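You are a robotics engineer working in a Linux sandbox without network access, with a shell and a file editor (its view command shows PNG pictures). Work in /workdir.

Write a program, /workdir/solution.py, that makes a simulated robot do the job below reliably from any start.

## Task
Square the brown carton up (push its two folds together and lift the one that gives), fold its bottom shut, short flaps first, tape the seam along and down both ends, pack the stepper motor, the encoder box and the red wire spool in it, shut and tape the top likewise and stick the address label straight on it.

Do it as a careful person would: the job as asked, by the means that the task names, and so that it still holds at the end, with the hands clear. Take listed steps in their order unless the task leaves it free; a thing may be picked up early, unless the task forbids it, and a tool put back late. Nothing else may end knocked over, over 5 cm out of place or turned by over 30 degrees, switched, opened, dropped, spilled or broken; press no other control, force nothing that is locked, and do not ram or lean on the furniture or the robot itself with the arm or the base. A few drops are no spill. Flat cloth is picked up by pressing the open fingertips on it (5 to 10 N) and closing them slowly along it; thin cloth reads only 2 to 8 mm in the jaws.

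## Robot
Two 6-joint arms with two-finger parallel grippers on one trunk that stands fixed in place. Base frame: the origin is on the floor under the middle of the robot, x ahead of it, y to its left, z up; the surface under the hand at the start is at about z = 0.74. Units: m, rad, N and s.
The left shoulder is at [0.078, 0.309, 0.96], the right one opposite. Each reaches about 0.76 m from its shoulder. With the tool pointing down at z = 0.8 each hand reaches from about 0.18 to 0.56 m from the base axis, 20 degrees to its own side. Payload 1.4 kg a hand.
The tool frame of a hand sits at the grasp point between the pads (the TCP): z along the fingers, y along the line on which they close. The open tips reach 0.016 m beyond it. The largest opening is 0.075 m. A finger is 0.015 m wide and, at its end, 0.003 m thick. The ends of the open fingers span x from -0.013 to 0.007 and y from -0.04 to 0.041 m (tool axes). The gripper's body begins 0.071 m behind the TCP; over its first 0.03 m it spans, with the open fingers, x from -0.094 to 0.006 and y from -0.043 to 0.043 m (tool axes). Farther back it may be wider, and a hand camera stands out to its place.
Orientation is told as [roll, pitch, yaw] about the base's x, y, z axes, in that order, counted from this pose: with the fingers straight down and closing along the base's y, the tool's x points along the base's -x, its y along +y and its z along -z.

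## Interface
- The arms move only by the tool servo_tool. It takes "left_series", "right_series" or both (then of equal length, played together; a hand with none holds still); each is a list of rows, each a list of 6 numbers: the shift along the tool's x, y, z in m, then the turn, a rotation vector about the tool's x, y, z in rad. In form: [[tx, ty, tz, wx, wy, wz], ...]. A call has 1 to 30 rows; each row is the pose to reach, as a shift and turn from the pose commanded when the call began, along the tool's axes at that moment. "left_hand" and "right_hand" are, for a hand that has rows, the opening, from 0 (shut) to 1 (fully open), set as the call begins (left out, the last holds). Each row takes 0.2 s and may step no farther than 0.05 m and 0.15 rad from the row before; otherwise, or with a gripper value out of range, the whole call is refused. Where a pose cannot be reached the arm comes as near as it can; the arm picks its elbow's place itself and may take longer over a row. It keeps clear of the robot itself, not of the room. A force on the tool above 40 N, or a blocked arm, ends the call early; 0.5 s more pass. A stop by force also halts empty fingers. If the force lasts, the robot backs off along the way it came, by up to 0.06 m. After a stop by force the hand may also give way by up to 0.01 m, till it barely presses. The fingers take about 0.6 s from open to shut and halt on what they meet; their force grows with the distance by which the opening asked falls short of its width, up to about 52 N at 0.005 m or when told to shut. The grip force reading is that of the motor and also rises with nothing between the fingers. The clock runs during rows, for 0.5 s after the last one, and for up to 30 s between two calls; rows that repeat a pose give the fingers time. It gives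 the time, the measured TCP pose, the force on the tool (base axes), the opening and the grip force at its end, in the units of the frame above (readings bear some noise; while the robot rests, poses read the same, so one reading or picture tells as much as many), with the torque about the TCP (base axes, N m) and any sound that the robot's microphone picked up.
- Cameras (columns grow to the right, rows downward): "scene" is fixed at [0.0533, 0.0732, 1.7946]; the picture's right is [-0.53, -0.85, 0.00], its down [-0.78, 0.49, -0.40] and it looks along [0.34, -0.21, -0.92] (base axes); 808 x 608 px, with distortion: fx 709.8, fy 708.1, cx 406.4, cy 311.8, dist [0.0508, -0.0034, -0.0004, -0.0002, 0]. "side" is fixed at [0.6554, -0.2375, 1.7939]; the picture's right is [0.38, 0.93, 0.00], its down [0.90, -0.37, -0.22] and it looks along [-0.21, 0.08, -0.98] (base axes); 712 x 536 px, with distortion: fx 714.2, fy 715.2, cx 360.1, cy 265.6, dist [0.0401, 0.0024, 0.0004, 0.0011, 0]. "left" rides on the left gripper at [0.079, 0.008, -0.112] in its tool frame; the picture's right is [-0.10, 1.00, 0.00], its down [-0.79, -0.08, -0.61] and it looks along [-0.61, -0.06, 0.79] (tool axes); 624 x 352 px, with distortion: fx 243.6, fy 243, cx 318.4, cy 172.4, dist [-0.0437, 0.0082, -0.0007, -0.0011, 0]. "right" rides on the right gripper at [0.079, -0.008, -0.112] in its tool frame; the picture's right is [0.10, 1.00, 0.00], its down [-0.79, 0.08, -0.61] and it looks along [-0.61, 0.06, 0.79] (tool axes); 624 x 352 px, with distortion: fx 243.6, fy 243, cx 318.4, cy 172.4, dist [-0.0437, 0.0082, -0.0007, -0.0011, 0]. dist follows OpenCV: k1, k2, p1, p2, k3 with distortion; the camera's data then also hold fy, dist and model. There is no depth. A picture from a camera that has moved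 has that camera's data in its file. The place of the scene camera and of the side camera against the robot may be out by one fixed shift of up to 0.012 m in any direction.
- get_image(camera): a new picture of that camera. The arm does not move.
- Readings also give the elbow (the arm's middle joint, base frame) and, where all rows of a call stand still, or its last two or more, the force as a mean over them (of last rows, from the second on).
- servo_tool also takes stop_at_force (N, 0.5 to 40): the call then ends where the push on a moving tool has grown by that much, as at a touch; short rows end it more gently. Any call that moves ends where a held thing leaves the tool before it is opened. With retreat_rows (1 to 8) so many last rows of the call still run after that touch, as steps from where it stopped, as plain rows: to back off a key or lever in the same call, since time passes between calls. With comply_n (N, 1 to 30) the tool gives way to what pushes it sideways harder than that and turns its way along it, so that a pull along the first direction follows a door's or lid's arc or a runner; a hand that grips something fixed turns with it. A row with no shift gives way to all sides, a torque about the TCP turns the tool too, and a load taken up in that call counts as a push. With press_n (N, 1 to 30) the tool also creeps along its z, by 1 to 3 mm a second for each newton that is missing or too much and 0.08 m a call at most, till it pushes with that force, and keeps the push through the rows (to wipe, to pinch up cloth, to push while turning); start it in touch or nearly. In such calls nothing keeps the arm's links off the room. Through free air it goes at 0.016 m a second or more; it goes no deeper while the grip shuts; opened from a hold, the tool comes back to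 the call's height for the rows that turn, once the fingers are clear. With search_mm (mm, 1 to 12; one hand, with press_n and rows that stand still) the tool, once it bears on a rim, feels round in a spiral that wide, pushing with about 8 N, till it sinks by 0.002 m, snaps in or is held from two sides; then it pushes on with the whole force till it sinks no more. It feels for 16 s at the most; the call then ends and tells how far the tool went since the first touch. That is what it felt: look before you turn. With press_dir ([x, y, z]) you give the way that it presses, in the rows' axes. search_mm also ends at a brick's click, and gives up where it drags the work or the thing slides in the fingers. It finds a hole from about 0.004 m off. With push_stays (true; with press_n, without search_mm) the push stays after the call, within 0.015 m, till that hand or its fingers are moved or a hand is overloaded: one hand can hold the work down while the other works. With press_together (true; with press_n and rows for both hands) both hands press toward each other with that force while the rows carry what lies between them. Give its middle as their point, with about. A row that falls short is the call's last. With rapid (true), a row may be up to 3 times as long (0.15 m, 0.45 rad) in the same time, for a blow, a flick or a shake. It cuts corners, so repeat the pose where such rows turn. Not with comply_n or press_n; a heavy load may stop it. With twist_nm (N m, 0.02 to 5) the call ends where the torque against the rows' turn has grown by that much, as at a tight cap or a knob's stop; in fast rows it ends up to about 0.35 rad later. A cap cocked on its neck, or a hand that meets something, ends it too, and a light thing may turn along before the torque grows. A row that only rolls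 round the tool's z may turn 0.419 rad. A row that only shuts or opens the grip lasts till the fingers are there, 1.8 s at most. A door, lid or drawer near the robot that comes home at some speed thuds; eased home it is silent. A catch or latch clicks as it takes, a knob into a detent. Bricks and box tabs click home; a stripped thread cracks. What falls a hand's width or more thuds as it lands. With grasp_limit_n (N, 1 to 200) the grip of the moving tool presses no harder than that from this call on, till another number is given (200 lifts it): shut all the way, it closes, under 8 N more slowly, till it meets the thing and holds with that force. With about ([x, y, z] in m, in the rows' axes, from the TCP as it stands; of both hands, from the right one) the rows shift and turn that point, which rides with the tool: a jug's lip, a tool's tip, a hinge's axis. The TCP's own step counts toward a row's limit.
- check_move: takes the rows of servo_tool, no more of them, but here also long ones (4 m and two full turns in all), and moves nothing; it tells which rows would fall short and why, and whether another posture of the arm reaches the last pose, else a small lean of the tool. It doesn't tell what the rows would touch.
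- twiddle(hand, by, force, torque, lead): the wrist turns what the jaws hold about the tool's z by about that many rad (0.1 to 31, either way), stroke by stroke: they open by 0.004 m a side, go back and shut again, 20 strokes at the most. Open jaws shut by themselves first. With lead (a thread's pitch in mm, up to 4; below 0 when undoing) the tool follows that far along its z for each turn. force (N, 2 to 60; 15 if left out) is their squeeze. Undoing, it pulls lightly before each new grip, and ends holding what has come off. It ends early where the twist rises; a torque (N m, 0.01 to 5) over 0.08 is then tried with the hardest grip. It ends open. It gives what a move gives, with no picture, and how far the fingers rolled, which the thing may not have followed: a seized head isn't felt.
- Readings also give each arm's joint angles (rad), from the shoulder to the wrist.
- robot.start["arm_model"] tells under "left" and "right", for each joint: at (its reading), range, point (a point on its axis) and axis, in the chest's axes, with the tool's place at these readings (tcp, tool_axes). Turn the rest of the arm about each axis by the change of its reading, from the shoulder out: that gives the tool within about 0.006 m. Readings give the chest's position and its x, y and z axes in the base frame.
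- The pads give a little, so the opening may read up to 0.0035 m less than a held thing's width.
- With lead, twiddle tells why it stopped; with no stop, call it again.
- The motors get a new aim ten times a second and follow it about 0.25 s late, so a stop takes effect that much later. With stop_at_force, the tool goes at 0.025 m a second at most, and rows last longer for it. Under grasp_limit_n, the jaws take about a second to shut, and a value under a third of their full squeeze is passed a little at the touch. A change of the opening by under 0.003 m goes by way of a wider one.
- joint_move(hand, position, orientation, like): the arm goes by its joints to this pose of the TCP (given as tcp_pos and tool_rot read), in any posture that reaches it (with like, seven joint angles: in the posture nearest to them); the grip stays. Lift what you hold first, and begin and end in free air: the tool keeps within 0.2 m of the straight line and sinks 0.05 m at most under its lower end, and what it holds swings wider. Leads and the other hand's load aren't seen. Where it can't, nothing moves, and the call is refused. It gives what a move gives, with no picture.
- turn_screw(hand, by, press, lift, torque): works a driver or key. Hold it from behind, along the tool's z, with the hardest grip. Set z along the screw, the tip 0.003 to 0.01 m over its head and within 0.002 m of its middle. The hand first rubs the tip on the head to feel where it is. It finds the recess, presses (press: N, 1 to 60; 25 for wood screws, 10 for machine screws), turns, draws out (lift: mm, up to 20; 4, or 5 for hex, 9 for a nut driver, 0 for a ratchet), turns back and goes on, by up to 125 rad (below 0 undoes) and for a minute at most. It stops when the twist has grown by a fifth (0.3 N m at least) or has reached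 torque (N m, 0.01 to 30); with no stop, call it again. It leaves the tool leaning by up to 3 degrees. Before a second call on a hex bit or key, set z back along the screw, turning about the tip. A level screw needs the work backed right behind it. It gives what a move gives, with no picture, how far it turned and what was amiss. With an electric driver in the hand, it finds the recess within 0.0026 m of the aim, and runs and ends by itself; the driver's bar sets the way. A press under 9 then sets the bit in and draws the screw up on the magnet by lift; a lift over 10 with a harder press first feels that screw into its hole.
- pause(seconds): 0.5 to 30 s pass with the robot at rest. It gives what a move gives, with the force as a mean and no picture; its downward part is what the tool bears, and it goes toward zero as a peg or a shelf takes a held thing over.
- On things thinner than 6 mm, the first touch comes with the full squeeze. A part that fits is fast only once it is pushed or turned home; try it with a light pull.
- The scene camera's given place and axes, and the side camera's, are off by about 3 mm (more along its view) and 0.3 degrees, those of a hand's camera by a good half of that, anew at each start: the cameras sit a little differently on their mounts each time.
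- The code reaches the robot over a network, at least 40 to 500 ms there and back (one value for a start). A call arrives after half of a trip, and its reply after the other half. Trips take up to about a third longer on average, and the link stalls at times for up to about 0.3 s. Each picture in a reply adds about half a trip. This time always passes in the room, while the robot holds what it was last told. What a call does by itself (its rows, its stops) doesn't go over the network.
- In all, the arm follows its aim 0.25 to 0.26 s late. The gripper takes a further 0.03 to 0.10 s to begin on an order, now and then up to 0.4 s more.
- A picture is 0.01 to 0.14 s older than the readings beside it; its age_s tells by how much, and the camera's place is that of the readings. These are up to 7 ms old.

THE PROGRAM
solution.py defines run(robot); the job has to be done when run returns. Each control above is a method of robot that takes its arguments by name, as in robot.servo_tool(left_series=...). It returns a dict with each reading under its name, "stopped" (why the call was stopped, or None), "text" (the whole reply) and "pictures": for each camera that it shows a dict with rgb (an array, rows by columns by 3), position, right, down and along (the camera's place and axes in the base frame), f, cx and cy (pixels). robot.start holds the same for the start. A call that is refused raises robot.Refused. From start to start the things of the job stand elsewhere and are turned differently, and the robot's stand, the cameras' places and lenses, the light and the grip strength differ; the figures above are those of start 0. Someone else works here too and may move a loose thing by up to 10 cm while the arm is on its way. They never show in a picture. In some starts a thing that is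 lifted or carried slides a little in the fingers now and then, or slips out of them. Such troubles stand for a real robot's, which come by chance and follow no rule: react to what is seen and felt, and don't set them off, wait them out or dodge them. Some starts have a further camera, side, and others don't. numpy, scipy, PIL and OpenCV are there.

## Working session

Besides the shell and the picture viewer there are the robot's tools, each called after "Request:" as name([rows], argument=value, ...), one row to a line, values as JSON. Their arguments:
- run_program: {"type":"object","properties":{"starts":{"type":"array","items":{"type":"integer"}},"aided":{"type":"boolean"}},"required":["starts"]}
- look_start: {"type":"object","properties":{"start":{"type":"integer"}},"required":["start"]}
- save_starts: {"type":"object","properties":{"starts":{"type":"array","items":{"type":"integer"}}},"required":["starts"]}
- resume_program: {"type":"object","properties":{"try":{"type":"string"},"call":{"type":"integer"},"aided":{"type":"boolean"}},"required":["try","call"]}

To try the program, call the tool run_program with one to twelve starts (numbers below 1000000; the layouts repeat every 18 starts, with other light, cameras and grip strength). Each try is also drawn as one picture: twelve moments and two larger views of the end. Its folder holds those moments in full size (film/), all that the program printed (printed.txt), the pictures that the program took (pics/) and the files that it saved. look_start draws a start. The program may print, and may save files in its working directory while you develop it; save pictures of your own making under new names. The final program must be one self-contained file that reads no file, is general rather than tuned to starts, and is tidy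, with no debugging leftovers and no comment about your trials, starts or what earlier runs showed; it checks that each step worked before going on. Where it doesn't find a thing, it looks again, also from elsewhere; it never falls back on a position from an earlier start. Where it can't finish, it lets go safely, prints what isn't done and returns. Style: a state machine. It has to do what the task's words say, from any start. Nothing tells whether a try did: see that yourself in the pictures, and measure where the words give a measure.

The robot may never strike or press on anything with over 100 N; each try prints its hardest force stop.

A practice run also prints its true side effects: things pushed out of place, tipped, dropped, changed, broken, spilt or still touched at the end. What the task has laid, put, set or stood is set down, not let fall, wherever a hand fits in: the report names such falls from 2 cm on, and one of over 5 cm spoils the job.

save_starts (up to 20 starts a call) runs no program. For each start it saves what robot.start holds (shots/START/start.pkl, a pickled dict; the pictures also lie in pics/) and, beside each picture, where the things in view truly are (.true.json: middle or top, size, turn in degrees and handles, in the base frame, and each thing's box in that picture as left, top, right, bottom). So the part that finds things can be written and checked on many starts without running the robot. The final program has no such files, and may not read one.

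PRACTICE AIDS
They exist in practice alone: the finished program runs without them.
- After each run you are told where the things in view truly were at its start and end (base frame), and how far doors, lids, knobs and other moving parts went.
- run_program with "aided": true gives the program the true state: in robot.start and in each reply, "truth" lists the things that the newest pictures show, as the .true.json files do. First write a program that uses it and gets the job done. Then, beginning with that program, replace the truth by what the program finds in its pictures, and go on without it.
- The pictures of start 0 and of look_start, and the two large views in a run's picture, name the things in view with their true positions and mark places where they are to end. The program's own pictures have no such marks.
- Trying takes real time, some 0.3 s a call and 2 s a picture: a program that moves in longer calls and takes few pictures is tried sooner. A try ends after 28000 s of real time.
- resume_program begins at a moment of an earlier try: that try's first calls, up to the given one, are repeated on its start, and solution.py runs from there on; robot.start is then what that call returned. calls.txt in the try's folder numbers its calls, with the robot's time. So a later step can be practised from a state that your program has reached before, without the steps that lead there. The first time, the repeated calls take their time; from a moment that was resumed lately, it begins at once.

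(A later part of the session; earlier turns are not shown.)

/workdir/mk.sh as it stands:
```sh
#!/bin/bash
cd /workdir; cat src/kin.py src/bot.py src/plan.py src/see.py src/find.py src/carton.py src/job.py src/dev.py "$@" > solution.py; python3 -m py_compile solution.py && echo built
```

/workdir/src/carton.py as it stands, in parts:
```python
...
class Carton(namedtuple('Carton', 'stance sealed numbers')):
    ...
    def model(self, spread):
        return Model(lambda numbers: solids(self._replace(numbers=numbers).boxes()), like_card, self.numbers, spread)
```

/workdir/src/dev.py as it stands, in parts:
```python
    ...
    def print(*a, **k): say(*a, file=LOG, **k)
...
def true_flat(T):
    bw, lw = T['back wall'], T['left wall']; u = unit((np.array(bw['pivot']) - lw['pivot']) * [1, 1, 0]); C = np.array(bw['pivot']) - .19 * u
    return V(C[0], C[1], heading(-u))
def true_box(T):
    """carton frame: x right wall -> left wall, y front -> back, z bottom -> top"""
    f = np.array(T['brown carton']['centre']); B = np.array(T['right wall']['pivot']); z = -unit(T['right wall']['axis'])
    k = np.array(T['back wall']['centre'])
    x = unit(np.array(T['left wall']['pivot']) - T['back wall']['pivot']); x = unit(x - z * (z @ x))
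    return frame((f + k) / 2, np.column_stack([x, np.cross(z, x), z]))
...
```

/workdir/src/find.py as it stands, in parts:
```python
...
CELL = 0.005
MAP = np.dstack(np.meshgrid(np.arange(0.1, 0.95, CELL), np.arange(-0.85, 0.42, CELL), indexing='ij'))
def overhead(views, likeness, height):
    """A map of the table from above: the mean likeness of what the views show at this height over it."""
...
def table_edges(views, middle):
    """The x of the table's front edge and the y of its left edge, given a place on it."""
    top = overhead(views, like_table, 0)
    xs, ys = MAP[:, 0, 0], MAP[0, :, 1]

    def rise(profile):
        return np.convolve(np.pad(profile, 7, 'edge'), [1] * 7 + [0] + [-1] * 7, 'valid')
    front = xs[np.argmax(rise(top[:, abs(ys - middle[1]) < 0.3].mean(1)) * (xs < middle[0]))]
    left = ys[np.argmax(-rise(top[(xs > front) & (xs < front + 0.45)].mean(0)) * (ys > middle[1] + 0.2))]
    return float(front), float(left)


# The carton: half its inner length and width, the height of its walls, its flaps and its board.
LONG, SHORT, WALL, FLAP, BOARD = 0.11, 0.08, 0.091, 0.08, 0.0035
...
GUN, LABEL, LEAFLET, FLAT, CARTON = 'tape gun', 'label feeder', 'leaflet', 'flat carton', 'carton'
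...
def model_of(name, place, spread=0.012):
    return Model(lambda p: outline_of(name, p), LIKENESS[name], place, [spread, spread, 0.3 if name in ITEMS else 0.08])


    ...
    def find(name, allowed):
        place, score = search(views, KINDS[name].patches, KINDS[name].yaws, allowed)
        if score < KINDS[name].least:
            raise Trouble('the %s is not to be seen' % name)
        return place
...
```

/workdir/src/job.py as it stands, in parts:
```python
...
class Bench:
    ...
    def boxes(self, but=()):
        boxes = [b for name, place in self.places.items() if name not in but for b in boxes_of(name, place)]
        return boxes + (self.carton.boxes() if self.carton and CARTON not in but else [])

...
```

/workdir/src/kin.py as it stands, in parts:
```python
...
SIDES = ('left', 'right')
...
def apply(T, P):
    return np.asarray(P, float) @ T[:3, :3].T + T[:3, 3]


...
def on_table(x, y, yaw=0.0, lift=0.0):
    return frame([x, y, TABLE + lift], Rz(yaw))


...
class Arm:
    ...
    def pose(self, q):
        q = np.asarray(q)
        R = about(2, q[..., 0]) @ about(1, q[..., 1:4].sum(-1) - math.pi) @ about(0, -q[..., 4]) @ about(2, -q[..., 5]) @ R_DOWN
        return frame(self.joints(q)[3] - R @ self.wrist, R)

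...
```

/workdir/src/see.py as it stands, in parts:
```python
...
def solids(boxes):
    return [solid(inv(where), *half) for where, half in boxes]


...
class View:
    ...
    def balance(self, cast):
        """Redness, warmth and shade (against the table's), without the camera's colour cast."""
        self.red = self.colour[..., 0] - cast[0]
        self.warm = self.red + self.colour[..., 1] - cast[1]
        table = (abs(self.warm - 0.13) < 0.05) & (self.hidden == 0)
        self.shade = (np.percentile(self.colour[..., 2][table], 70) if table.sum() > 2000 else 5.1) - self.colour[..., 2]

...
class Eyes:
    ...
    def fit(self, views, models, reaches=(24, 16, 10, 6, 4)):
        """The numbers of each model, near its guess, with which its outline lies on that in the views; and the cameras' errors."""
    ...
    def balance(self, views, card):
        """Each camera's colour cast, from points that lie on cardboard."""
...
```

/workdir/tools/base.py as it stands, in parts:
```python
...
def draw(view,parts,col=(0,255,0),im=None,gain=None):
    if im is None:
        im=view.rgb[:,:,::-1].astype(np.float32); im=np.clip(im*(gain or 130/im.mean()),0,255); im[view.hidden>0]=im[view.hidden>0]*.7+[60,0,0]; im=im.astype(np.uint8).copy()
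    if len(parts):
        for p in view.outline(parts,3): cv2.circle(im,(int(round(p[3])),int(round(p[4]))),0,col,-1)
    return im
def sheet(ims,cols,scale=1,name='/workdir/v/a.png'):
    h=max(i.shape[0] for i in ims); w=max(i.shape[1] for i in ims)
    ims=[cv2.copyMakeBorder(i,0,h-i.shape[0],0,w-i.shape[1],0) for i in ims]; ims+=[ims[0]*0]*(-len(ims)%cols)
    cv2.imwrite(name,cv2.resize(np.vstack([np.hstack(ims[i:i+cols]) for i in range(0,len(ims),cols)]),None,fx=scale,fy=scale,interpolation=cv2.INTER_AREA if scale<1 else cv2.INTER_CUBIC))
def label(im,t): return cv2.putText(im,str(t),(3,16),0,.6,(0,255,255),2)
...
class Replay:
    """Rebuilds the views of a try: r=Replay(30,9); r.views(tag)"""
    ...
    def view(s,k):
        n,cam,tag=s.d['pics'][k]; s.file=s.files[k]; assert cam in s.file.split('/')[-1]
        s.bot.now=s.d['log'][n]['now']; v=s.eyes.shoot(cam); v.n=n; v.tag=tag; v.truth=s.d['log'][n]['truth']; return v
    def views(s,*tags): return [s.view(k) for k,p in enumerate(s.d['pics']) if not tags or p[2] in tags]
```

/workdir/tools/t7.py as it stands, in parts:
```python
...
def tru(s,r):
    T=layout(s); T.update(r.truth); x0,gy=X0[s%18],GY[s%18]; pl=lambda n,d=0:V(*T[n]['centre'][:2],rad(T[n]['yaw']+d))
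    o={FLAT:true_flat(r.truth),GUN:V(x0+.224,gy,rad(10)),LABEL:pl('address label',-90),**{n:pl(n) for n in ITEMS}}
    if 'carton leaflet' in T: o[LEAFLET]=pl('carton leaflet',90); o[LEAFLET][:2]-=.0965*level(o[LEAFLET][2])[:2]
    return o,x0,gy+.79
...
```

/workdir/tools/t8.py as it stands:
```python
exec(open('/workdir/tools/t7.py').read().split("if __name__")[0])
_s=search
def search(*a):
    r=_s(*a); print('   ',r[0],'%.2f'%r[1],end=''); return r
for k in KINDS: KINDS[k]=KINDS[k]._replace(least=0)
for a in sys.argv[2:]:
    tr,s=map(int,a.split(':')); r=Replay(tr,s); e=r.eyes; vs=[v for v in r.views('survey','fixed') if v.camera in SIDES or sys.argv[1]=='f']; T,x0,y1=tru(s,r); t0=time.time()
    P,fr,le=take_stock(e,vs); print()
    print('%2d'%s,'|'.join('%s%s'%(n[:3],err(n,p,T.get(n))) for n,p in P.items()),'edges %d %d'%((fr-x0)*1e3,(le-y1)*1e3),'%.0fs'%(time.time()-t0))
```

Request:
run_program(starts=[1,7,11,12], aided=true)

```text
start 1: the program ran to its end; ended at 123 s after 57 calls; force stops 0; side effects: none; picture: runs/035_start1/film.png
truly, at the start (base frame, m): brown carton middle [0.359, -0.122, 0.742], turned -81.0 degrees; stepper motor middle [0.3, 0.215, 0.77], turned -160.0 degrees; brown carton inside top [0.32, -0.128, 0.823], turned -81.0 degrees; encoder box middle [0.247, 0.125, 0.762], turned 59.0 degrees; red wire spool middle [0.359, 0.117, 0.759], turned -27.0 degrees; address label middle [0.51, 0.14, 0.815], turned -104.0 degrees; brown carton left bottom flap middle [0.273, -0.105, 0.748], turned to 0.0 degrees (shut 90.0, open 0.0); brown carton front bottom flap middle [0.273, -0.136, 0.742], turned to 0.0 degrees (shut 90.0, open 0.0); brown carton left wall middle [0.354, -0.093, 0.748], turned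 to 2.0 degrees (shut 90.0, open 0.0); label feeder middle [0.545, 0.131, 0.777], turned -104.0 degrees; brown carton back bottom flap middle [0.298, -0.294, 0.751], turned to 0.0 degrees (shut 90.0, open 0.0); brown carton back wall middle [0.383, -0.28, 0.751], turned to 178.0 degrees (shut 90.0, open 0.0); brown carton left top flap middle [0.436, -0.08, 0.748], turned to 0.0 degrees (shut 90.0, open 0.0); brown carton right bottom flap middle [0.306, -0.323, 0.745], turned to -0.0 degrees (shut 90.0, open 0.0); brown carton front top flap middle [0.444, -0.109, 0.742], turned to 0.0 degrees (shut 90.0, open 0.0); brown carton right wall middle [0.388, -0.31, 0.745], turned to 2.0 degrees (shut 90.0, open 0.0)
truly, at the end (base frame, m): brown carton middle [0.325, -0.125, 0.742], turned -89.0 degrees; stepper motor middle [0.3, 0.215, 0.77], turned -160.0 degrees; brown carton inside top [0.285, -0.126, 0.823], turned -89.0 degrees; encoder box middle [0.247, 0.125, 0.762], turned 59.0 degrees; red wire spool middle [0.359, 0.117, 0.759], turned -27.0 degrees; address label middle [0.51, 0.14, 0.815], turned -104.0 degrees; brown carton back bottom flap middle [0.241, -0.243, 0.856], turned to 0.0 degrees (shut 90.0, open 0.0); brown carton back wall middle [0.328, -0.241, 0.856], turned to 136.5 degrees (shut 90.0, open 0.0); brown carton left wall middle [0.324, -0.072, 0.8], turned to 43.5 degrees (shut 90.0, open 0.0); brown carton left bottom flap middle [0.241, -0.074, 0.8], turned to 0.0 degrees (shut 90.0, open 0.0); brown carton left top flap middle [0.406, -0.07, 0.8], turned to 0.5 degrees (shut 90.0, open 0.0); brown carton right bottom flap middle [0.246, -0.296, 0.797], turned to 0.0 degrees (shut 90.0, open 0.0); brown carton back top flap middle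 [0.414, -0.239, 0.856], turned to 0.0 degrees (shut 90.0, open 0.0); brown carton front bottom flap middle [0.239, -0.127, 0.742], turned to 0.3 degrees (shut 90.0, open 0.0); brown carton right wall middle [0.329, -0.295, 0.797], turned to 43.5 degrees (shut 90.0, open 0.0); brown carton front top flap middle [0.411, -0.123, 0.742], turned to 0.0 degrees (shut 90.0, open 0.0)
truly, parts that move: brown carton left bottom flap turns from 90 (shut) to 0 (open) degrees: 0 at the start, 0 to 0 on the way, 0 at the end; brown carton front bottom flap turns from 90 (shut) to 0 (open) degrees: 0 at the start, 0 to 0.3 on the way, 0.3 at the end; brown carton left wall turns from 90 (shut) to 0 (open) degrees: 2 at the start, 2 to 110.7 on the way, 43.5 at the end; brown carton back bottom flap turns from 90 (shut) to 0 (open) degrees: 0 at the start, 0 to 0 on the way, 0 at the end; brown carton back wall turns from 90 (shut) to 0 (open) degrees: 178 at the start, 69.3 to 178 on the way, 136.5 at the end; brown carton left top flap turns from 90 (shut) to 0 (open) degrees: 0 at the start, 0 to 0.5 on the way, 0.5 at the end; brown carton right bottom flap turns from 90 (shut) to 0 (open) degrees: -0 at the start, -0 to -0 on the way, 0 at the end; brown carton front top flap turns from 90 (shut) to 0 (open) degrees: 0 at the start, 0 to 0 on the way, 0 at the end

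start 7: the program ran to its end; ended at 116 s after 53 calls; force stops 0; side effects: spares carton left is still touched; picture: runs/035_start7/film.png
truly, at the start (base frame, m): brown carton middle [0.463, -0.17, 0.742], turned -53.0 degrees; stepper motor middle [0.362, 0.009, 0.77], turned -91.0 degrees; brown carton inside top [0.431, -0.194, 0.823], turned -53.0 degrees; encoder box middle [0.448, 0.041, 0.762], turned 127.0 degrees; red wire spool middle [0.569, 0.056, 0.759], turned -63.0 degrees; address label middle [0.615, -0.08, 0.815], turned -86.0 degrees; brown carton left bottom flap middle [0.379, -0.196, 0.748], turned to 0.0 degrees (shut 90.0, open 0.0); brown carton front bottom flap middle [0.394, -0.222, 0.742], turned to 0.0 degrees (shut 90.0, open 0.0); brown carton left wall middle [0.445, -0.146, 0.748], turned to 2.0 degrees (shut 90.0, open 0.0); brown carton left top flap middle [0.511, -0.097, 0.748], turned to 0.0 degrees (shut 90.0, open 0.0); brown carton back bottom flap middle [0.49, -0.35, 0.751], turned to 0.0 degrees (shut 90.0, open 0.0); brown carton front top flap middle [0.532, -0.118, 0.742], turned to 0.0 degrees (shut 90.0, open 0.0); brown carton back wall middle [0.559, -0.298, 0.751], turned to 178.0 degrees (shut 90.0, open 0.0); brown carton right bottom flap middle [0.511, -0.372, 0.745], turned to -0.0 degrees (shut 90.0, open 0.0); brown carton right wall middle [0.577, -0.322, 0.745], turned to 2.0 degrees (shut 90.0, open 0.0); brown carton back top flap middle [0.628, -0.246, 0.751], turned to 0.0 degrees (shut 90.0, open 0.0)
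truly, at the end (base frame, m): brown carton middle [0.419, -0.172, 0.742], turned -86.0 degrees; stepper motor middle [0.362, 0.009, 0.77], turned -91.0 degrees; brown carton inside top [0.38, -0.175, 0.823], turned -86.0 degrees; encoder box middle [0.448, 0.041, 0.762], turned 127.0 degrees; red wire spool middle [0.569, 0.056, 0.759], turned -63.0 degrees; address label middle [0.615, -0.08, 0.815], turned -86.0 degrees; brown carton left wall middle [0.417, -0.142, 0.748], turned to 2.0 degrees (shut 90.0, open 0.0); brown carton left bottom flap middle [0.335, -0.148, 0.748], turned to 0.0 degrees (shut 90.0, open 0.0); brown carton front bottom flap middle [0.333, -0.179, 0.742], turned to 0.3 degrees (shut 90.0, open 0.0); brown carton left top flap middle [0.499, -0.135, 0.748], turned to 0.1 degrees (shut 90.0, open 0.0); brown carton front top flap middle [0.505, -0.165, 0.742], turned to 0.0 degrees (shut 90.0, open 0.0); brown carton right wall middle [0.434, -0.361, 0.745], turned to 2.0 degrees (shut 90.0, open 0.0); brown carton right bottom flap middle [0.352, -0.368, 0.744], turned to -0.1 degrees (shut 90.0, open 0.0); red tape gun middle [0.498, -0.614, 0.769], turned 9.0 degrees; brown carton back wall middle [0.432, -0.331, 0.751], turned to 178.0 degrees (shut 90.0, open 0.0); brown carton back bottom flap middle [0.346, -0.338, 0.751], turned to 0.2 degrees (shut 90.0, open 0.0)
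truly, parts that move: brown carton left bottom flap turns from 90 (shut) to 0 (open) degrees: 0 at the start, 0 to 0 on the way, 0 at the end; brown carton front bottom flap turns from 90 (shut) to 0 (open) degrees: 0 at the start, 0 to 0.4 on the way, 0.3 at the end; brown carton left wall turns from 90 (shut) to 0 (open) degrees: 2 at the start, 2 to 2.1 on the way, 2 at the end; brown carton left top flap turns from 90 (shut) to 0 (open) degrees: 0 at the start, 0 to 0.1 on the way, 0.1 at the end; brown carton back bottom flap turns from 90 (shut) to 0 (open) degrees: 0 at the start, 0 to 0.2 on the way, 0.2 at the end; brown carton front top flap turns from 90 (shut) to 0 (open) degrees: 0 at the start, 0 to 0 on the way, 0 at the end; brown carton back wall turns from 90 (shut) to 0 (open) degrees: 178 at the start, 177.9 to 178 on the way, 178 at the end; brown carton right bottom flap turns from 90 (shut) to 0 (open) degrees: -0 at the start, -0.1 to -0 on the way, -0.1 at the end

start 11: the program ran to its end; ended at 37 s after 20 calls; force stops 0; side effects: none; picture: runs/035_start11/film.png
truly, at the start (base frame, m): brown carton middle [0.315, -0.195, 0.742], turned 0.0 degrees; stepper motor middle [0.415, -0.026, 0.77], turned 58.0 degrees; brown carton inside top [0.315, -0.235, 0.823], turned 0.0 degrees; encoder box middle [0.273, 0.139, 0.762], turned -104.0 degrees; red wire spool middle [0.32, 0.009, 0.759], turned -23.0 degrees; address label middle [0.483, 0.118, 0.815], turned -77.0 degrees; brown carton left wall middle [0.285, -0.195, 0.748], turned to 2.0 degrees (shut 90.0, open 0.0); brown carton left top flap middle [0.286, -0.113, 0.748], turned to 0.0 degrees (shut 90.0, open 0.0); brown carton left bottom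 flap middle [0.284, -0.277, 0.748], turned to 0.0 degrees (shut 90.0, open 0.0); brown carton front top flap middle [0.316, -0.109, 0.742], turned to 0.0 degrees (shut 90.0, open 0.0); brown carton front bottom flap middle [0.314, -0.282, 0.742], turned to 0.1 degrees (shut 90.0, open 0.0); brown carton back wall middle [0.475, -0.197, 0.751], turned to 178.0 degrees (shut 90.0, open 0.0); brown carton back top flap middle [0.476, -0.11, 0.751], turned to 0.0 degrees (shut 90.0, open 0.0); brown carton back bottom flap middle [0.474, -0.283, 0.751], turned to 0.0 degrees (shut 90.0, open 0.0); brown carton right top flap middle [0.506, -0.114, 0.745], turned to 0.3 degrees (shut 90.0, open 0.0); brown carton right bottom flap middle [0.504, -0.279, 0.745], turned to 0.0 degrees (shut 90.0, open 0.0)
truly, at the end (base frame, m): brown carton middle [0.315, -0.195, 0.742], turned 0.0 degrees; stepper motor middle [0.415, -0.026, 0.77], turned 58.0 degrees; brown carton inside top [0.315, -0.235, 0.823], turned 0.0 degrees; encoder box middle [0.273, 0.139, 0.762], turned -104.0 degrees; red wire spool middle [0.32, 0.009, 0.759], turned -23.0 degrees; address label middle [0.483, 0.118, 0.815], turned -77.0 degrees; label feeder middle [0.518, 0.126, 0.777], turned -77.0 degrees; red tape gun middle [0.394, -0.561, 0.769], turned 10.0 degrees; brown carton back top flap middle [0.476, -0.11, 0.751], turned to 0.0 degrees (shut 90.0, open 0.0); brown carton left bottom flap middle [0.284, -0.277, 0.748], turned to 0.0 degrees (shut 90.0, open 0.0); brown carton front bottom flap middle [0.314, -0.282, 0.742], turned to 0.1 degrees (shut 90.0, open 0.0); brown carton front top flap middle [0.316, -0.109, 0.742], turned to 0.0 degrees (shut 90.0, open 0.0); brown carton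 left top flap middle [0.286, -0.113, 0.748], turned to 0.0 degrees (shut 90.0, open 0.0); brown carton back wall middle [0.475, -0.197, 0.751], turned to 178.0 degrees (shut 90.0, open 0.0); brown carton back bottom flap middle [0.474, -0.283, 0.751], turned to 0.0 degrees (shut 90.0, open 0.0); brown carton left wall middle [0.285, -0.195, 0.748], turned to 2.0 degrees (shut 90.0, open 0.0)
truly, parts that move: brown carton left wall turns from 90 (shut) to 0 (open) degrees: 2 at the start, 2 to 2 on the way, 2 at the end; brown carton left top flap turns from 90 (shut) to 0 (open) degrees: 0 at the start, 0 to 0 on the way, 0 at the end; brown carton left bottom flap turns from 90 (shut) to 0 (open) degrees: 0 at the start, 0 to 0 on the way, 0 at the end; brown carton front top flap turns from 90 (shut) to 0 (open) degrees: 0 at the start, 0 to 0 on the way, 0 at the end; brown carton front bottom flap turns from 90 (shut) to 0 (open) degrees: 0.1 at the start, 0.1 to 0.1 on the way, 0.1 at the end; brown carton back wall turns from 90 (shut) to 0 (open) degrees: 178 at the start, 178 to 178 on the way, 178 at the end; brown carton back top flap turns from 90 (shut) to 0 (open) degrees: 0 at the start, 0 to 0 on the way, 0 at the end; brown carton back bottom flap turns from 90 (shut) to 0 (open) degrees: 0 at the start, 0 to 0 on the way, 0 at the end
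FAILED

start 12: the program ran to its end; ended at 68 s after 28 calls; force stops 0; side effects: none; picture: runs/035_start12/film.png
truly, at the start (base frame, m): brown carton middle [0.402, -0.271, 0.742], turned -92.0 degrees; stepper motor middle [0.625, -0.117, 0.77], turned -54.0 degrees; brown carton inside top [0.363, -0.27, 0.823], turned -92.0 degrees; encoder box middle [0.34, 0.026, 0.762], turned -14.0 degrees; red wire spool middle [0.429, -0.054, 0.759], turned 79.0 degrees; address label middle [0.569, 0.0, 0.815], turned -69.0 degrees; brown carton left bottom flap middle [0.321, -0.238, 0.748], turned to 0.0 degrees (shut 90.0, open 0.0); brown carton front bottom flap middle [0.316, -0.268, 0.742], turned to 0.0 degrees (shut 90.0, open 0.0); brown carton left wall middle [0.403, -0.241, 0.748], turned to 2.0 degrees (shut 90.0, open 0.0); brown carton back bottom flap middle [0.311, -0.428, 0.751], turned to 0.0 degrees (shut 90.0, open 0.0); brown carton back wall middle [0.397, -0.431, 0.751], turned to 178.0 degrees (shut 90.0, open 0.0); brown carton left top flap middle [0.486, -0.243, 0.748], turned to 0.0 degrees (shut 90.0, open 0.0); brown carton front top flap middle [0.489, -0.274, 0.742], turned to 0.0 degrees (shut 90.0, open 0.0); brown carton back top flap middle [0.483, -0.433, 0.751], turned to 0.0 degrees (shut 90.0, open 0.0)
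truly, at the end (base frame, m): brown carton middle [0.402, -0.271, 0.742], turned -92.0 degrees; stepper motor middle [0.625, -0.117, 0.77], turned -54.0 degrees; brown carton inside top [0.363, -0.27, 0.823], turned -92.0 degrees; encoder box middle [0.34, 0.026, 0.762], turned -14.0 degrees; red wire spool middle [0.442, -0.002, 0.759], turned 103.0 degrees; address label middle [0.569, 0.0, 0.815], turned -69.0 degrees; label feeder middle [0.602, 0.012, 0.777], turned -69.0 degrees; brown carton left wall middle [0.403, -0.241, 0.748], turned to 2.0 degrees (shut 90.0, open 0.0); brown carton left top flap middle [0.486, -0.243, 0.748], turned to 0.0 degrees (shut 90.0, open 0.0); brown carton back bottom flap middle [0.311, -0.428, 0.751], turned to 0.0 degrees (shut 90.0, open 0.0); brown carton left bottom flap middle [0.321, -0.238, 0.748], turned to 0.0 degrees (shut 90.0, open 0.0); brown carton back wall middle [0.397, -0.431, 0.751], turned to 178.0 degrees (shut 90.0, open 0.0); brown carton front top flap middle [0.489, -0.274, 0.742], turned to 0.0 degrees (shut 90.0, open 0.0); brown carton front bottom flap middle [0.316, -0.268, 0.742], turned to 0.0 degrees (shut 90.0, open 0.0); brown carton back top flap middle [0.483, -0.433, 0.751], turned to 0.0 degrees (shut 90.0, open 0.0); red tape gun middle [0.494, -0.661, 0.769], turned 10.0 degrees
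truly, parts that move: brown carton left bottom flap turns from 90 (shut) to 0 (open) degrees: 0 at the start, 0 to 0 on the way, 0 at the end; brown carton front bottom flap turns from 90 (shut) to 0 (open) degrees: 0 at the start, 0 to 0 on the way, 0 at the end; brown carton left wall turns from 90 (shut) to 0 (open) degrees: 2 at the start, 2 to 2 on the way, 2 at the end; brown carton back bottom flap turns from 90 (shut) to 0 (open) degrees: 0 at the start, 0 to 0 on the way, 0 at the end; brown carton back wall turns from 90 (shut) to 0 (open) degrees: 178 at the start, 178 to 178 on the way, 178 at the end; brown carton left top flap turns from 90 (shut) to 0 (open) degrees: 0 at the start, 0 to 0 on the way, 0 at the end; brown carton front top flap turns from 90 (shut) to 0 (open) degrees: 0 at the start, 0 to 0 on the way, 0 at the end; brown carton back top flap turns from 90 (shut) to 0 (open) degrees: 0 at the start, 0 to 0 on the way, 0 at the end
FAILED
```

```bash
cd /workdir; for s in 1 7 11 12; do echo "--- $s"; cut -c1-170 runs/035_start$s/log.txt | grep -v "File\|^==\|#.* left (\|#.* right ("; done
```

```text
--- 1
fla:-3,-2,0 tap:0,-4,2 lab:-8,-1,0 enc:-6,-1,1 red:-6,-1,0 ste:-6,-2,0
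#24 fit flat carton share 0.62 err -4,-6,1 
#27 pressed |l 350,-101,751 lag -4,10,-25 F 2,-3,10 |r 370,-306,752 lag -5,-2,-12 F -2,1,10 |C359,-122,742 y-81 t0 rw:2 
#28 dragged -22,9,0 -29,5,0 |l 336,-99,752 lag -25,20,-23 F 5,-2,5 |r 330,-298,752 lag -33,2,-8 F 4,-1,2 |C346,-119,742 y-86 t0 rw:2 
#29 dragged -3,4,0 -7,-1,0 |l 317,-94,753 lag -26,24,-24 F 7,-6,4 |r 309,-293,752 lag -31,1,-8 F 5,-2,4 |C328,-114,742 y-87 t0 rw:2 
#30 dragged -2,3,0 -4,-1,0 |l 316,-93,753 lag -27,28,-24 F 7,-6,4 |r 305,-293,752 lag -35,0,-8 F 4,0,2 |C326,-114,742 y-87 t0 rw:2 
#35 fit flat carton share 0.80 err -4,-3,1 
#39 down |l 315,10,740 lag -1,0,-10 F -2,3,8 |r 338,-403,738 lag -1,-1,-12 F -2,2,12 |rw:2 
#41 hover 0,0,2 0,1,2 |l 314,10,742 lag 0,1,2 F 2,0,-2 |r 339,-401,739 lag 1,-1,2 F -1,1,-2 |rw:2 
#42 touch 4,-20,5 2,18,3 |l 318,-10,745 lag -2,-7,-2 F -1,5,4 |r 341,-385,740 lag -3,10,1 F 1,-3,-1 |rw:2 
#43 push 0 3 2 0.374 |l 319,-10,743 lag -4,-2,-8 F -1,4,7 |r 341,-383,739 lag -8,12,-4 F 0,-2,3 |rw:2 
#44 push 0 8 1 0.371 |l 319,-10,743 lag 4,-22,7 F 0,9,8 |r 340,-381,740 lag -16,33,-3 F 3,-8,1 |rw:2 
#45 push 5 8 0.372 |l 319,-10,743 lag 4,-22,7 F 0,8,6 |r 338,-382,748 lag -13,34,5 F 0,-8,-4 |rw:2 
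#46 push 10 8 0.371 |l 319,-10,743 lag 4,-22,7 F 1,8,4 |r 335,-380,762 lag -11,34,5 F -4,-6,-1 |rw:2 
#47 push 10 12 0.369 |l 319,-11,743 lag 9,-38,21 F -5,14,7 |r 337,-379,765 lag -19,51,4 F -1,-11,1 |rw:2 
#48 push 10 16 0.365 |l 321,-12,744 lag 11,-52,35 F -4,17,7 |r 337,-376,767 lag -27,65,5 F 0,-15,0 |rw:11 
#49 push 10 20 0.363 |l 321,-13,744 lag 14,-66,50 F 0,19,4 |r 337,-375,768 lag -33,80,8 F 3,-20,2 |rw:12 
#50 push 20 14 0.362 |l 320,-12,743 lag 10,-45,28 F -5,16,7 |r 334,-370,793 lag -18,56,3 F -2,-14,0 |rw:21 
#51 push 30 12 0.357 |l 320,-11,742 lag 8,-37,22 F 0,12,4 |r 333,-360,819 lag -12,48,-1 F 5,-10,4 |rw:31 
#52 raised |l 319,-10,741 lag -4,-2,-6 F 0,4,4 |r 324,-200,871 lag 4,16,2 F 0,-4,0 |rw:110 
#53 free |l 314,19,769 lag 0,1,1 F 0,-2,-4 |r 339,-357,899 lag -2,0,0 F -3,1,0 |rw:43 
#57 fit carton share 0.69 err -25,0,1 [-43   0   0   0   0]C325,-125,742 y-89 t0 rw:43 
real 151 s, sim 122
--- 7
fla:0,2,0 tap:0,0,-1 lab:-1,1,0 enc:-2,0,-2 red:-1,1,0 ste:0,1,-1
#24 fit flat carton share 0.73 err 0,5,0 
#27 pressed |l 468,-126,750 lag -14,18,-42 F -6,7,12 |r 537,-324,757 lag -9,0,-28 F 0,-1,10 |C463,-170,742 y-53 t0 rw:2 
#28 dragged -19,-8,0 -38,2,0 |l 453,-180,751 lag -30,11,-45 F -2,8,7 |r 415,-389,756 lag -43,4,-17 F 7,0,5 |C431,-217,742 y-81 t0 rw:2 
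#29 dragged -12,-1,0 -20,4,0 |l 446,-187,753 lag -42,10,-47 F 9,-7,5 |r 396,-391,756 lag -44,8,-16 F 6,-1,5 |C423,-221,742 y-85 t0 rw:2 
#30 dragged -4,2,0 -4,4,0 |l 438,-190,753 lag -46,12,-47 F 4,0,6 |r 381,-391,756 lag -48,12,-16 F 4,-2,7 |C414,-223,742 y-87 t0 rw:2 
#36 fit flat carton share 0.77 err 2,1,1 
#40 down |l 405,-97,740 lag 0,0,-4 F -1,2,2 |r 438,-516,751 lag -3,0,-24 F -3,3,6 |C412,-223,742 y-87 t0 rw:2 
#42 hover -1,1,0 6,-1,6 |l 402,-94,740 lag -1,0,4 F 6,-5,-3 |r 439,-515,757 lag -3,-3,-12 F -7,5,5 |C412,-223,742 y-87 t0 rw:2 
#43 touch 2,-23,7 5,15,-1 |l 406,-119,747 lag -2,-4,-3 F -3,4,2 |r 438,-500,751 lag -3,9,-6 F 4,-5,3 |C412,-225,742 y-87 t0 rw:2 
#44 push 0 3 2 0.381 |l 404,-119,745 lag -4,-1,-17 F 0,3,6 |r 436,-499,753 lag -7,14,-6 F -1,-1,2 |C412,-225,742 y-87 t0 rw:2 
#45 push 0 8 1 0.377 |l 404,-122,746 lag 0,-23,0 F -5,12,6 |r 436,-497,753 lag -9,40,3 F -10,1,2 |C412,-226,742 y-87 t0 rw:2 
#46 push 5 8 0.378 |l 405,-121,747 lag -2,-24,0 F 0,7,4 |r 441,-497,759 lag -4,36,12 F 9,-12,-3 |C413,-226,744 y-86 t1 rw:2 
#47 push 10 8 0.378 |l 405,-121,747 lag -2,-23,0 F 0,7,5 |r 445,-497,773 lag -3,34,10 F 10,-14,-2 |C414,-226,748 y-86 t3 rw:2 
#48 push 10 12 0.287 |l 404,-166,768 lag 1,1,-3 F 0,0,0 |r 449,-449,780 lag -1,5,4 F -1,0,0 |C419,-177,751 y-85 t5 rw:2 
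#49 push 10 16 0.252 |l 406,-181,781 lag -1,-3,2 F 1,0,-1 |r 453,-429,784 lag 0,1,0 F 2,-1,-1 |C419,-175,742 y-85 t0 rw:2 
#50 push 10 20 0.221 |l 405,-199,796 lag -2,-3,5 F 6,-6,-2 |r 459,-413,786 lag 0,2,0 F 0,-1,0 |C419,-175,742 y-85 t0 rw:2 
#51 push 20 14 0.262 |l 404,-176,776 lag 1,2,-2 F -5,3,1 |r 459,-431,805 lag -1,-2,3 F 13,-8,-2 |C419,-175,742 y-85 t0 rw:2 
#52 push 30 12 0.279 |l 405,-166,766 lag 0,1,-2 F -2,2,1 |r 458,-433,826 lag 0,1,4 F 5,-4,-1 |C419,-175,742 y-85 t0 rw:2 
real 141 s, sim 116
--- 11
    self.places, self.front, self.left = take_stock(self.eyes, self.overview())
    places[name] = find(name, free & ((abs(X - 0.27) < 0.15) & (abs(Y) < 0.25) if name == LEAFLET else True))
    raise Trouble('the %s is not to be seen' % name)
<run_path>.Trouble: the stepper motor is not to be seen

real 62 s, sim 36
--- 12
fla:-3,-5,0 tap:-1,-4,0 lab:-3,-5,0 enc:-2,-4,0 red:-2,-5,0 ste:-2,-5,-1
#22 fit red wire spool share 0.88 err -6,-9,0 
#22 take left red wire spool (0 0 135) 0.700 |l 359,-82,835 lag -1,0,-3 F -1,3,1 |C402,-271,742 y-92 t0 
#26 gripped 0.051 -2,0,-1 |l 421,-63,751 lag 1,2,-1 F 3,-1,1 |C402,-271,742 y-92 t0 
#28 STOPPED stopped in row 6 (left hand): the held thing left the tool; the commanded pose is now the measured one
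    bot.swing({side: way}, speed, grips=None if opening is None else {side: opening})
    self.play(paths, **options)
    raise Trouble('a move ended early: %s' % (self.now['stopped'] or 'out of reach'))
<run_path>.Trouble: a move ended early: stopped in row 6 (left hand): the held thing left the tool; the commanded pose is now the measured one

real 97 s, sim 68
```

```bash
cd /workdir && cat > tools/c1.py <<'E'
# c1.py try start tag k0 k1 ... : refit the carton offline from the saved state before these pictures
exec(open('/workdir/tools/base.py').read())
def restore(r,n):
    s=[s for s in r.d['saves'] if s[0]<=n][-1]; d,r.bot.offset,_,_,r.eyes.errors,r.eyes.doubt,r.eyes.cast=pickle.loads(s[2])
    return {k: globals()[v[1]](*v[2:]) if isinstance(v, tuple) and v[:1] == ('NT',) else v for k, v in d.items()}
if __name__=='__main__':
    r=Replay(int(sys.argv[1]),int(sys.argv[2])); ks=[int(a) for a in sys.argv[3:]]; d=restore(r,r.d['pics'][ks[0]][0]); vs=[r.view(k) for k in ks]; c=d['carton']
    f=r.eyes.fit(vs,[c.model([.02,.02,.1,.4,.02,.02,.02,.02])],(30,20,14,10,6,4)); c2=c._replace(numbers=f.numbers); B=true_box(vs[-1].truth)
    print(f.share,f.numbers,B[:3,3],c2.pose()[:3,3],{k:np.degrees(v) for k,v in f.slack.items()})
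    sheet([draw(v,solids(c2.boxes()),im=draw(v,solids(c.boxes()),(255,0,0))) for v in vs],2)
E
python3 tools/c1.py 35 1 -2 -1; python3 tools/t8.py f 35:11 2>&1 | tail -3
```

```text
0.686046511627907 [ 0.302 -0.183  1.61  -0.747  0.     0.008 -0.004  0.   ] [ 0.327 -0.183  0.799] [ 0.302 -0.183  0.802] {'left': array([ 0.031,  0.009,  0.045,  0.367, -0.096, -0.007]), 'right': array([ 0.005, -0.025, -0.077, -0.159,  0.578,  0.555])}
    [ 0.385 -0.2    0.   ] 0.79    [ 0.39  -0.555  0.209] 0.59    [0.525 0.025 4.712] 0.26    [ 0.605 -0.25   0.   ] 0.09    [ 0.405 -0.015  1.047] 0.22    [0.31  0.015 0.   ] 0.16    [ 0.3   -0.045  0.   ] 0.16
11 fla  -5    3    0|tap  -4    1    1|lab  42  -93   77|lea   5   23   -5|enc 142 -142    4|red  -6    2    0|ste-100   34   21 edges -6 -163 11s
```

View /workdir/v/a.png

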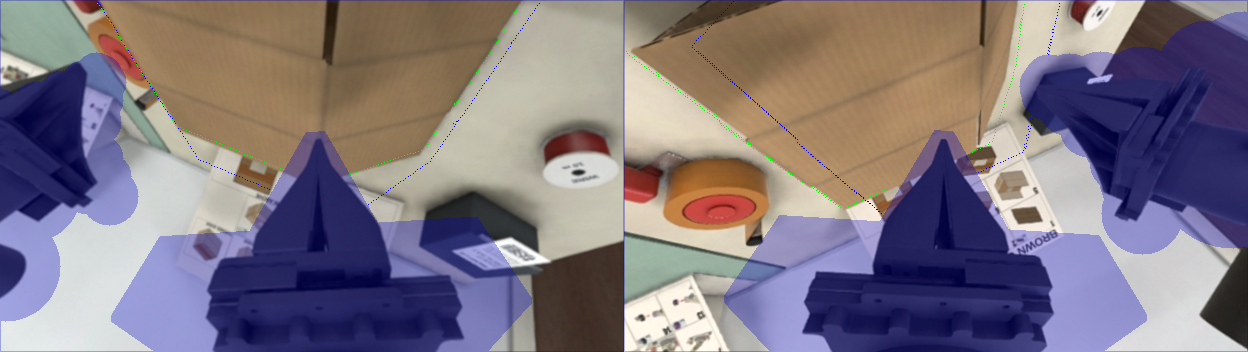

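```bash
cd /workdir && cat > tools/t9.py <<'E'
exec(open('/workdir/tools/t7.py').read().split("if __name__")[0])
ims=[]
for a in sys.argv[2:]:
    tr,s=map(int,a.split(':')); r=Replay(tr,s); e=r.eyes; vs=[v for v in r.views('survey','fixed') if v.camera in SIDES or sys.argv[1]=='f']; T,x0,y1=tru(s,r)
    F=true_flat(vs[0].truth) if 'back wall' in vs[0].truth else T[FLAT]
    e.balance(vs, apply(on_table(*F, .01), [(x, y, 0) for x in np.linspace(-.15, .15, 9) for y in np.linspace(-.1, .1, 7)]))
    top=overhead(vs,like_table,0); fr,le=table_edges(vs,F); print(a,'%d %d'%((fr-x0)*1e3,(le-y1)*1e3),{k:v.round(2) for k,v in e.cast.items()})
    im=cv2.cvtColor(np.clip(top*250,0,255).astype(np.uint8),cv2.COLOR_GRAY2BGR); im[:,int((y1+.85)/CELL)]=(0,255,0); im[int((x0-.1)/CELL)]=(0,255,0); ims.append(label(im[::-1,::-1].copy(),a))
sheet(ims,4,1.2)
E
python3 tools/t9.py f 35:11 34:11 35:1 35:7 35:12 34:0 33:6 33:17
```

```text
35:11 -24 -158 {'left': array([-0.01,  0.04]), 'right': array([0.02, 0.  ]), 'scene': array([-0.01,  0.03]), 'side': array([-0.  ,  0.04])}
34:11 -24 -158 {'left': array([-0.01,  0.04]), 'right': array([0.02, 0.  ]), 'scene': array([-0.01,  0.03]), 'side': array([-0.  ,  0.04])}
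35:1 -44 -3 {'left': array([-0.01,  0.01]), 'right': array([0.01, 0.01]), 'scene': array([-0.  ,  0.02]), 'side': array([-0.01,  0.01])}
35:7 -14 6 {'left': array([0.03, 0.05]), 'right': array([0.  , 0.01]), 'scene': array([0.03, 0.06]), 'side': array([0.05, 0.07])}
35:12 -14 6 {'left': array([-0.02, -0.02]), 'right': array([-0., -0.]), 'scene': array([-0.03, -0.01]), 'side': array([-0.03, -0.  ])}
34:0 0 -3 {'left': array([0.01, 0.03]), 'right': array([ 0.  , -0.01]), 'scene': array([-0.01,  0.01]), 'side': array([0.03, 0.02])}
33:6 -9 11 {'left': array([-0.05, -0.03]), 'right': array([-0.05, -0.01]), 'scene': array([-0.03, -0.01]), 'side': array([0.02, 0.01])}
33:17 -9 -3 {'left': array([-0.02,  0.  ]), 'right': array([-0.01,  0.04]), 'scene': array([0.01, 0.02]), 'side': array([0.03, 0.01])}
```

View /workdir/v/a.png

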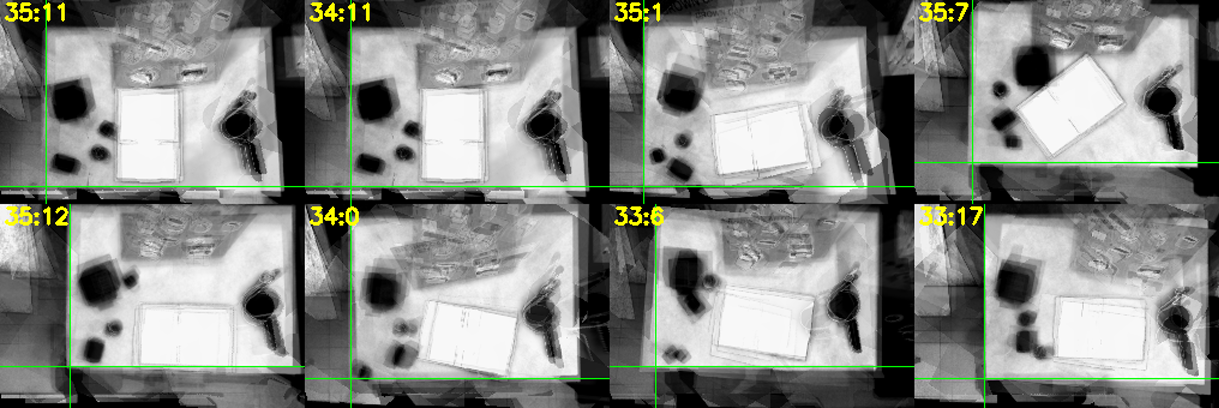

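```bash
cd /workdir && python3 - <<'E'
s=open('src/find.py').read()
old=s[s.index("    def rise(profile):"):s.index("# The carton: half its")]
s=s.replace(old,'''    def end(steps, strip):
        """The first of these steps at which the table has fallen off."""
        profile = np.minimum(np.percentile(strip, 75, axis=1), 0.8)
        fall = np.convolve(np.pad(profile, 4, 'edge'), [-1] * 4 + [0] + [1] * 4, 'valid') / 4
        first = np.argmax(fall > min(0.25, 0.9 * fall.max()))
        return float(steps[first + fall[first:first + 7].argmax()])
    near, beyond = xs < middle[0], ys > middle[1] + 0.2
    front = end(xs[near][::-1], top[near][::-1, abs(ys - middle[1]) < 0.4])
    return front, end(ys[beyond], top[(xs > front) & (xs < front + 0.6)].T[beyond])


''').replace("    xs, ys = MAP[:, 0, 0], MAP[0, :, 1]\n\n","    xs, ys = MAP[:, 0, 0], MAP[0, :, 1]\n\n")
open('src/find.py','w').write(s)
E
cat > tools/t10.py <<'E'
exec(open('/workdir/tools/t7.py').read().split("if __name__")[0])
out=''
for a in sys.argv[2:]:
    tr,s=map(int,a.split(':')); r=Replay(tr,s); e=r.eyes; vs=[v for v in r.views('survey','fixed') if v.camera in SIDES or sys.argv[1]=='f']; T,x0,y1=tru(s,r)
    F=true_flat(vs[0].truth) if 'back wall' in vs[0].truth else T[FLAT]
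    F=e.fit(vs, [model_of(FLAT, F, 0.02)], (30, 24, 16, 10, 6, 4)).numbers
    e.balance(vs, apply(on_table(*F, .01), [(x, y, 0) for x in np.linspace(-.15, .15, 9) for y in np.linspace(-.1, .1, 7)]))
    fr,le=table_edges(vs,F); out+=' | %s %d %d'%(a,(fr-x0)*1e3,(le-y1)*1e3)
print(out)
E
L="35:11 35:1 35:7 35:12 34:0 33:6 33:17 33:10"; python3 tools/t10.py f $L > /tmp/f.txt & python3 tools/t10.py h $L; wait; cat /tmp/f.txt
```

```text
 | 35:11 -49 6 | 35:1 -9 6 | 35:7 -4 6 | 35:12 -4 6 | 34:0 -19 1 | 33:6 -14 1 | 33:17 -4 6 | 33:10 -4 1
 | 35:11 -44 6 | 35:1 -49 1 | 35:7 -4 6 | 35:12 -4 1 | 34:0 -14 1 | 33:6 -4 6 | 33:17 -4 6 | 33:10 -4 1
```

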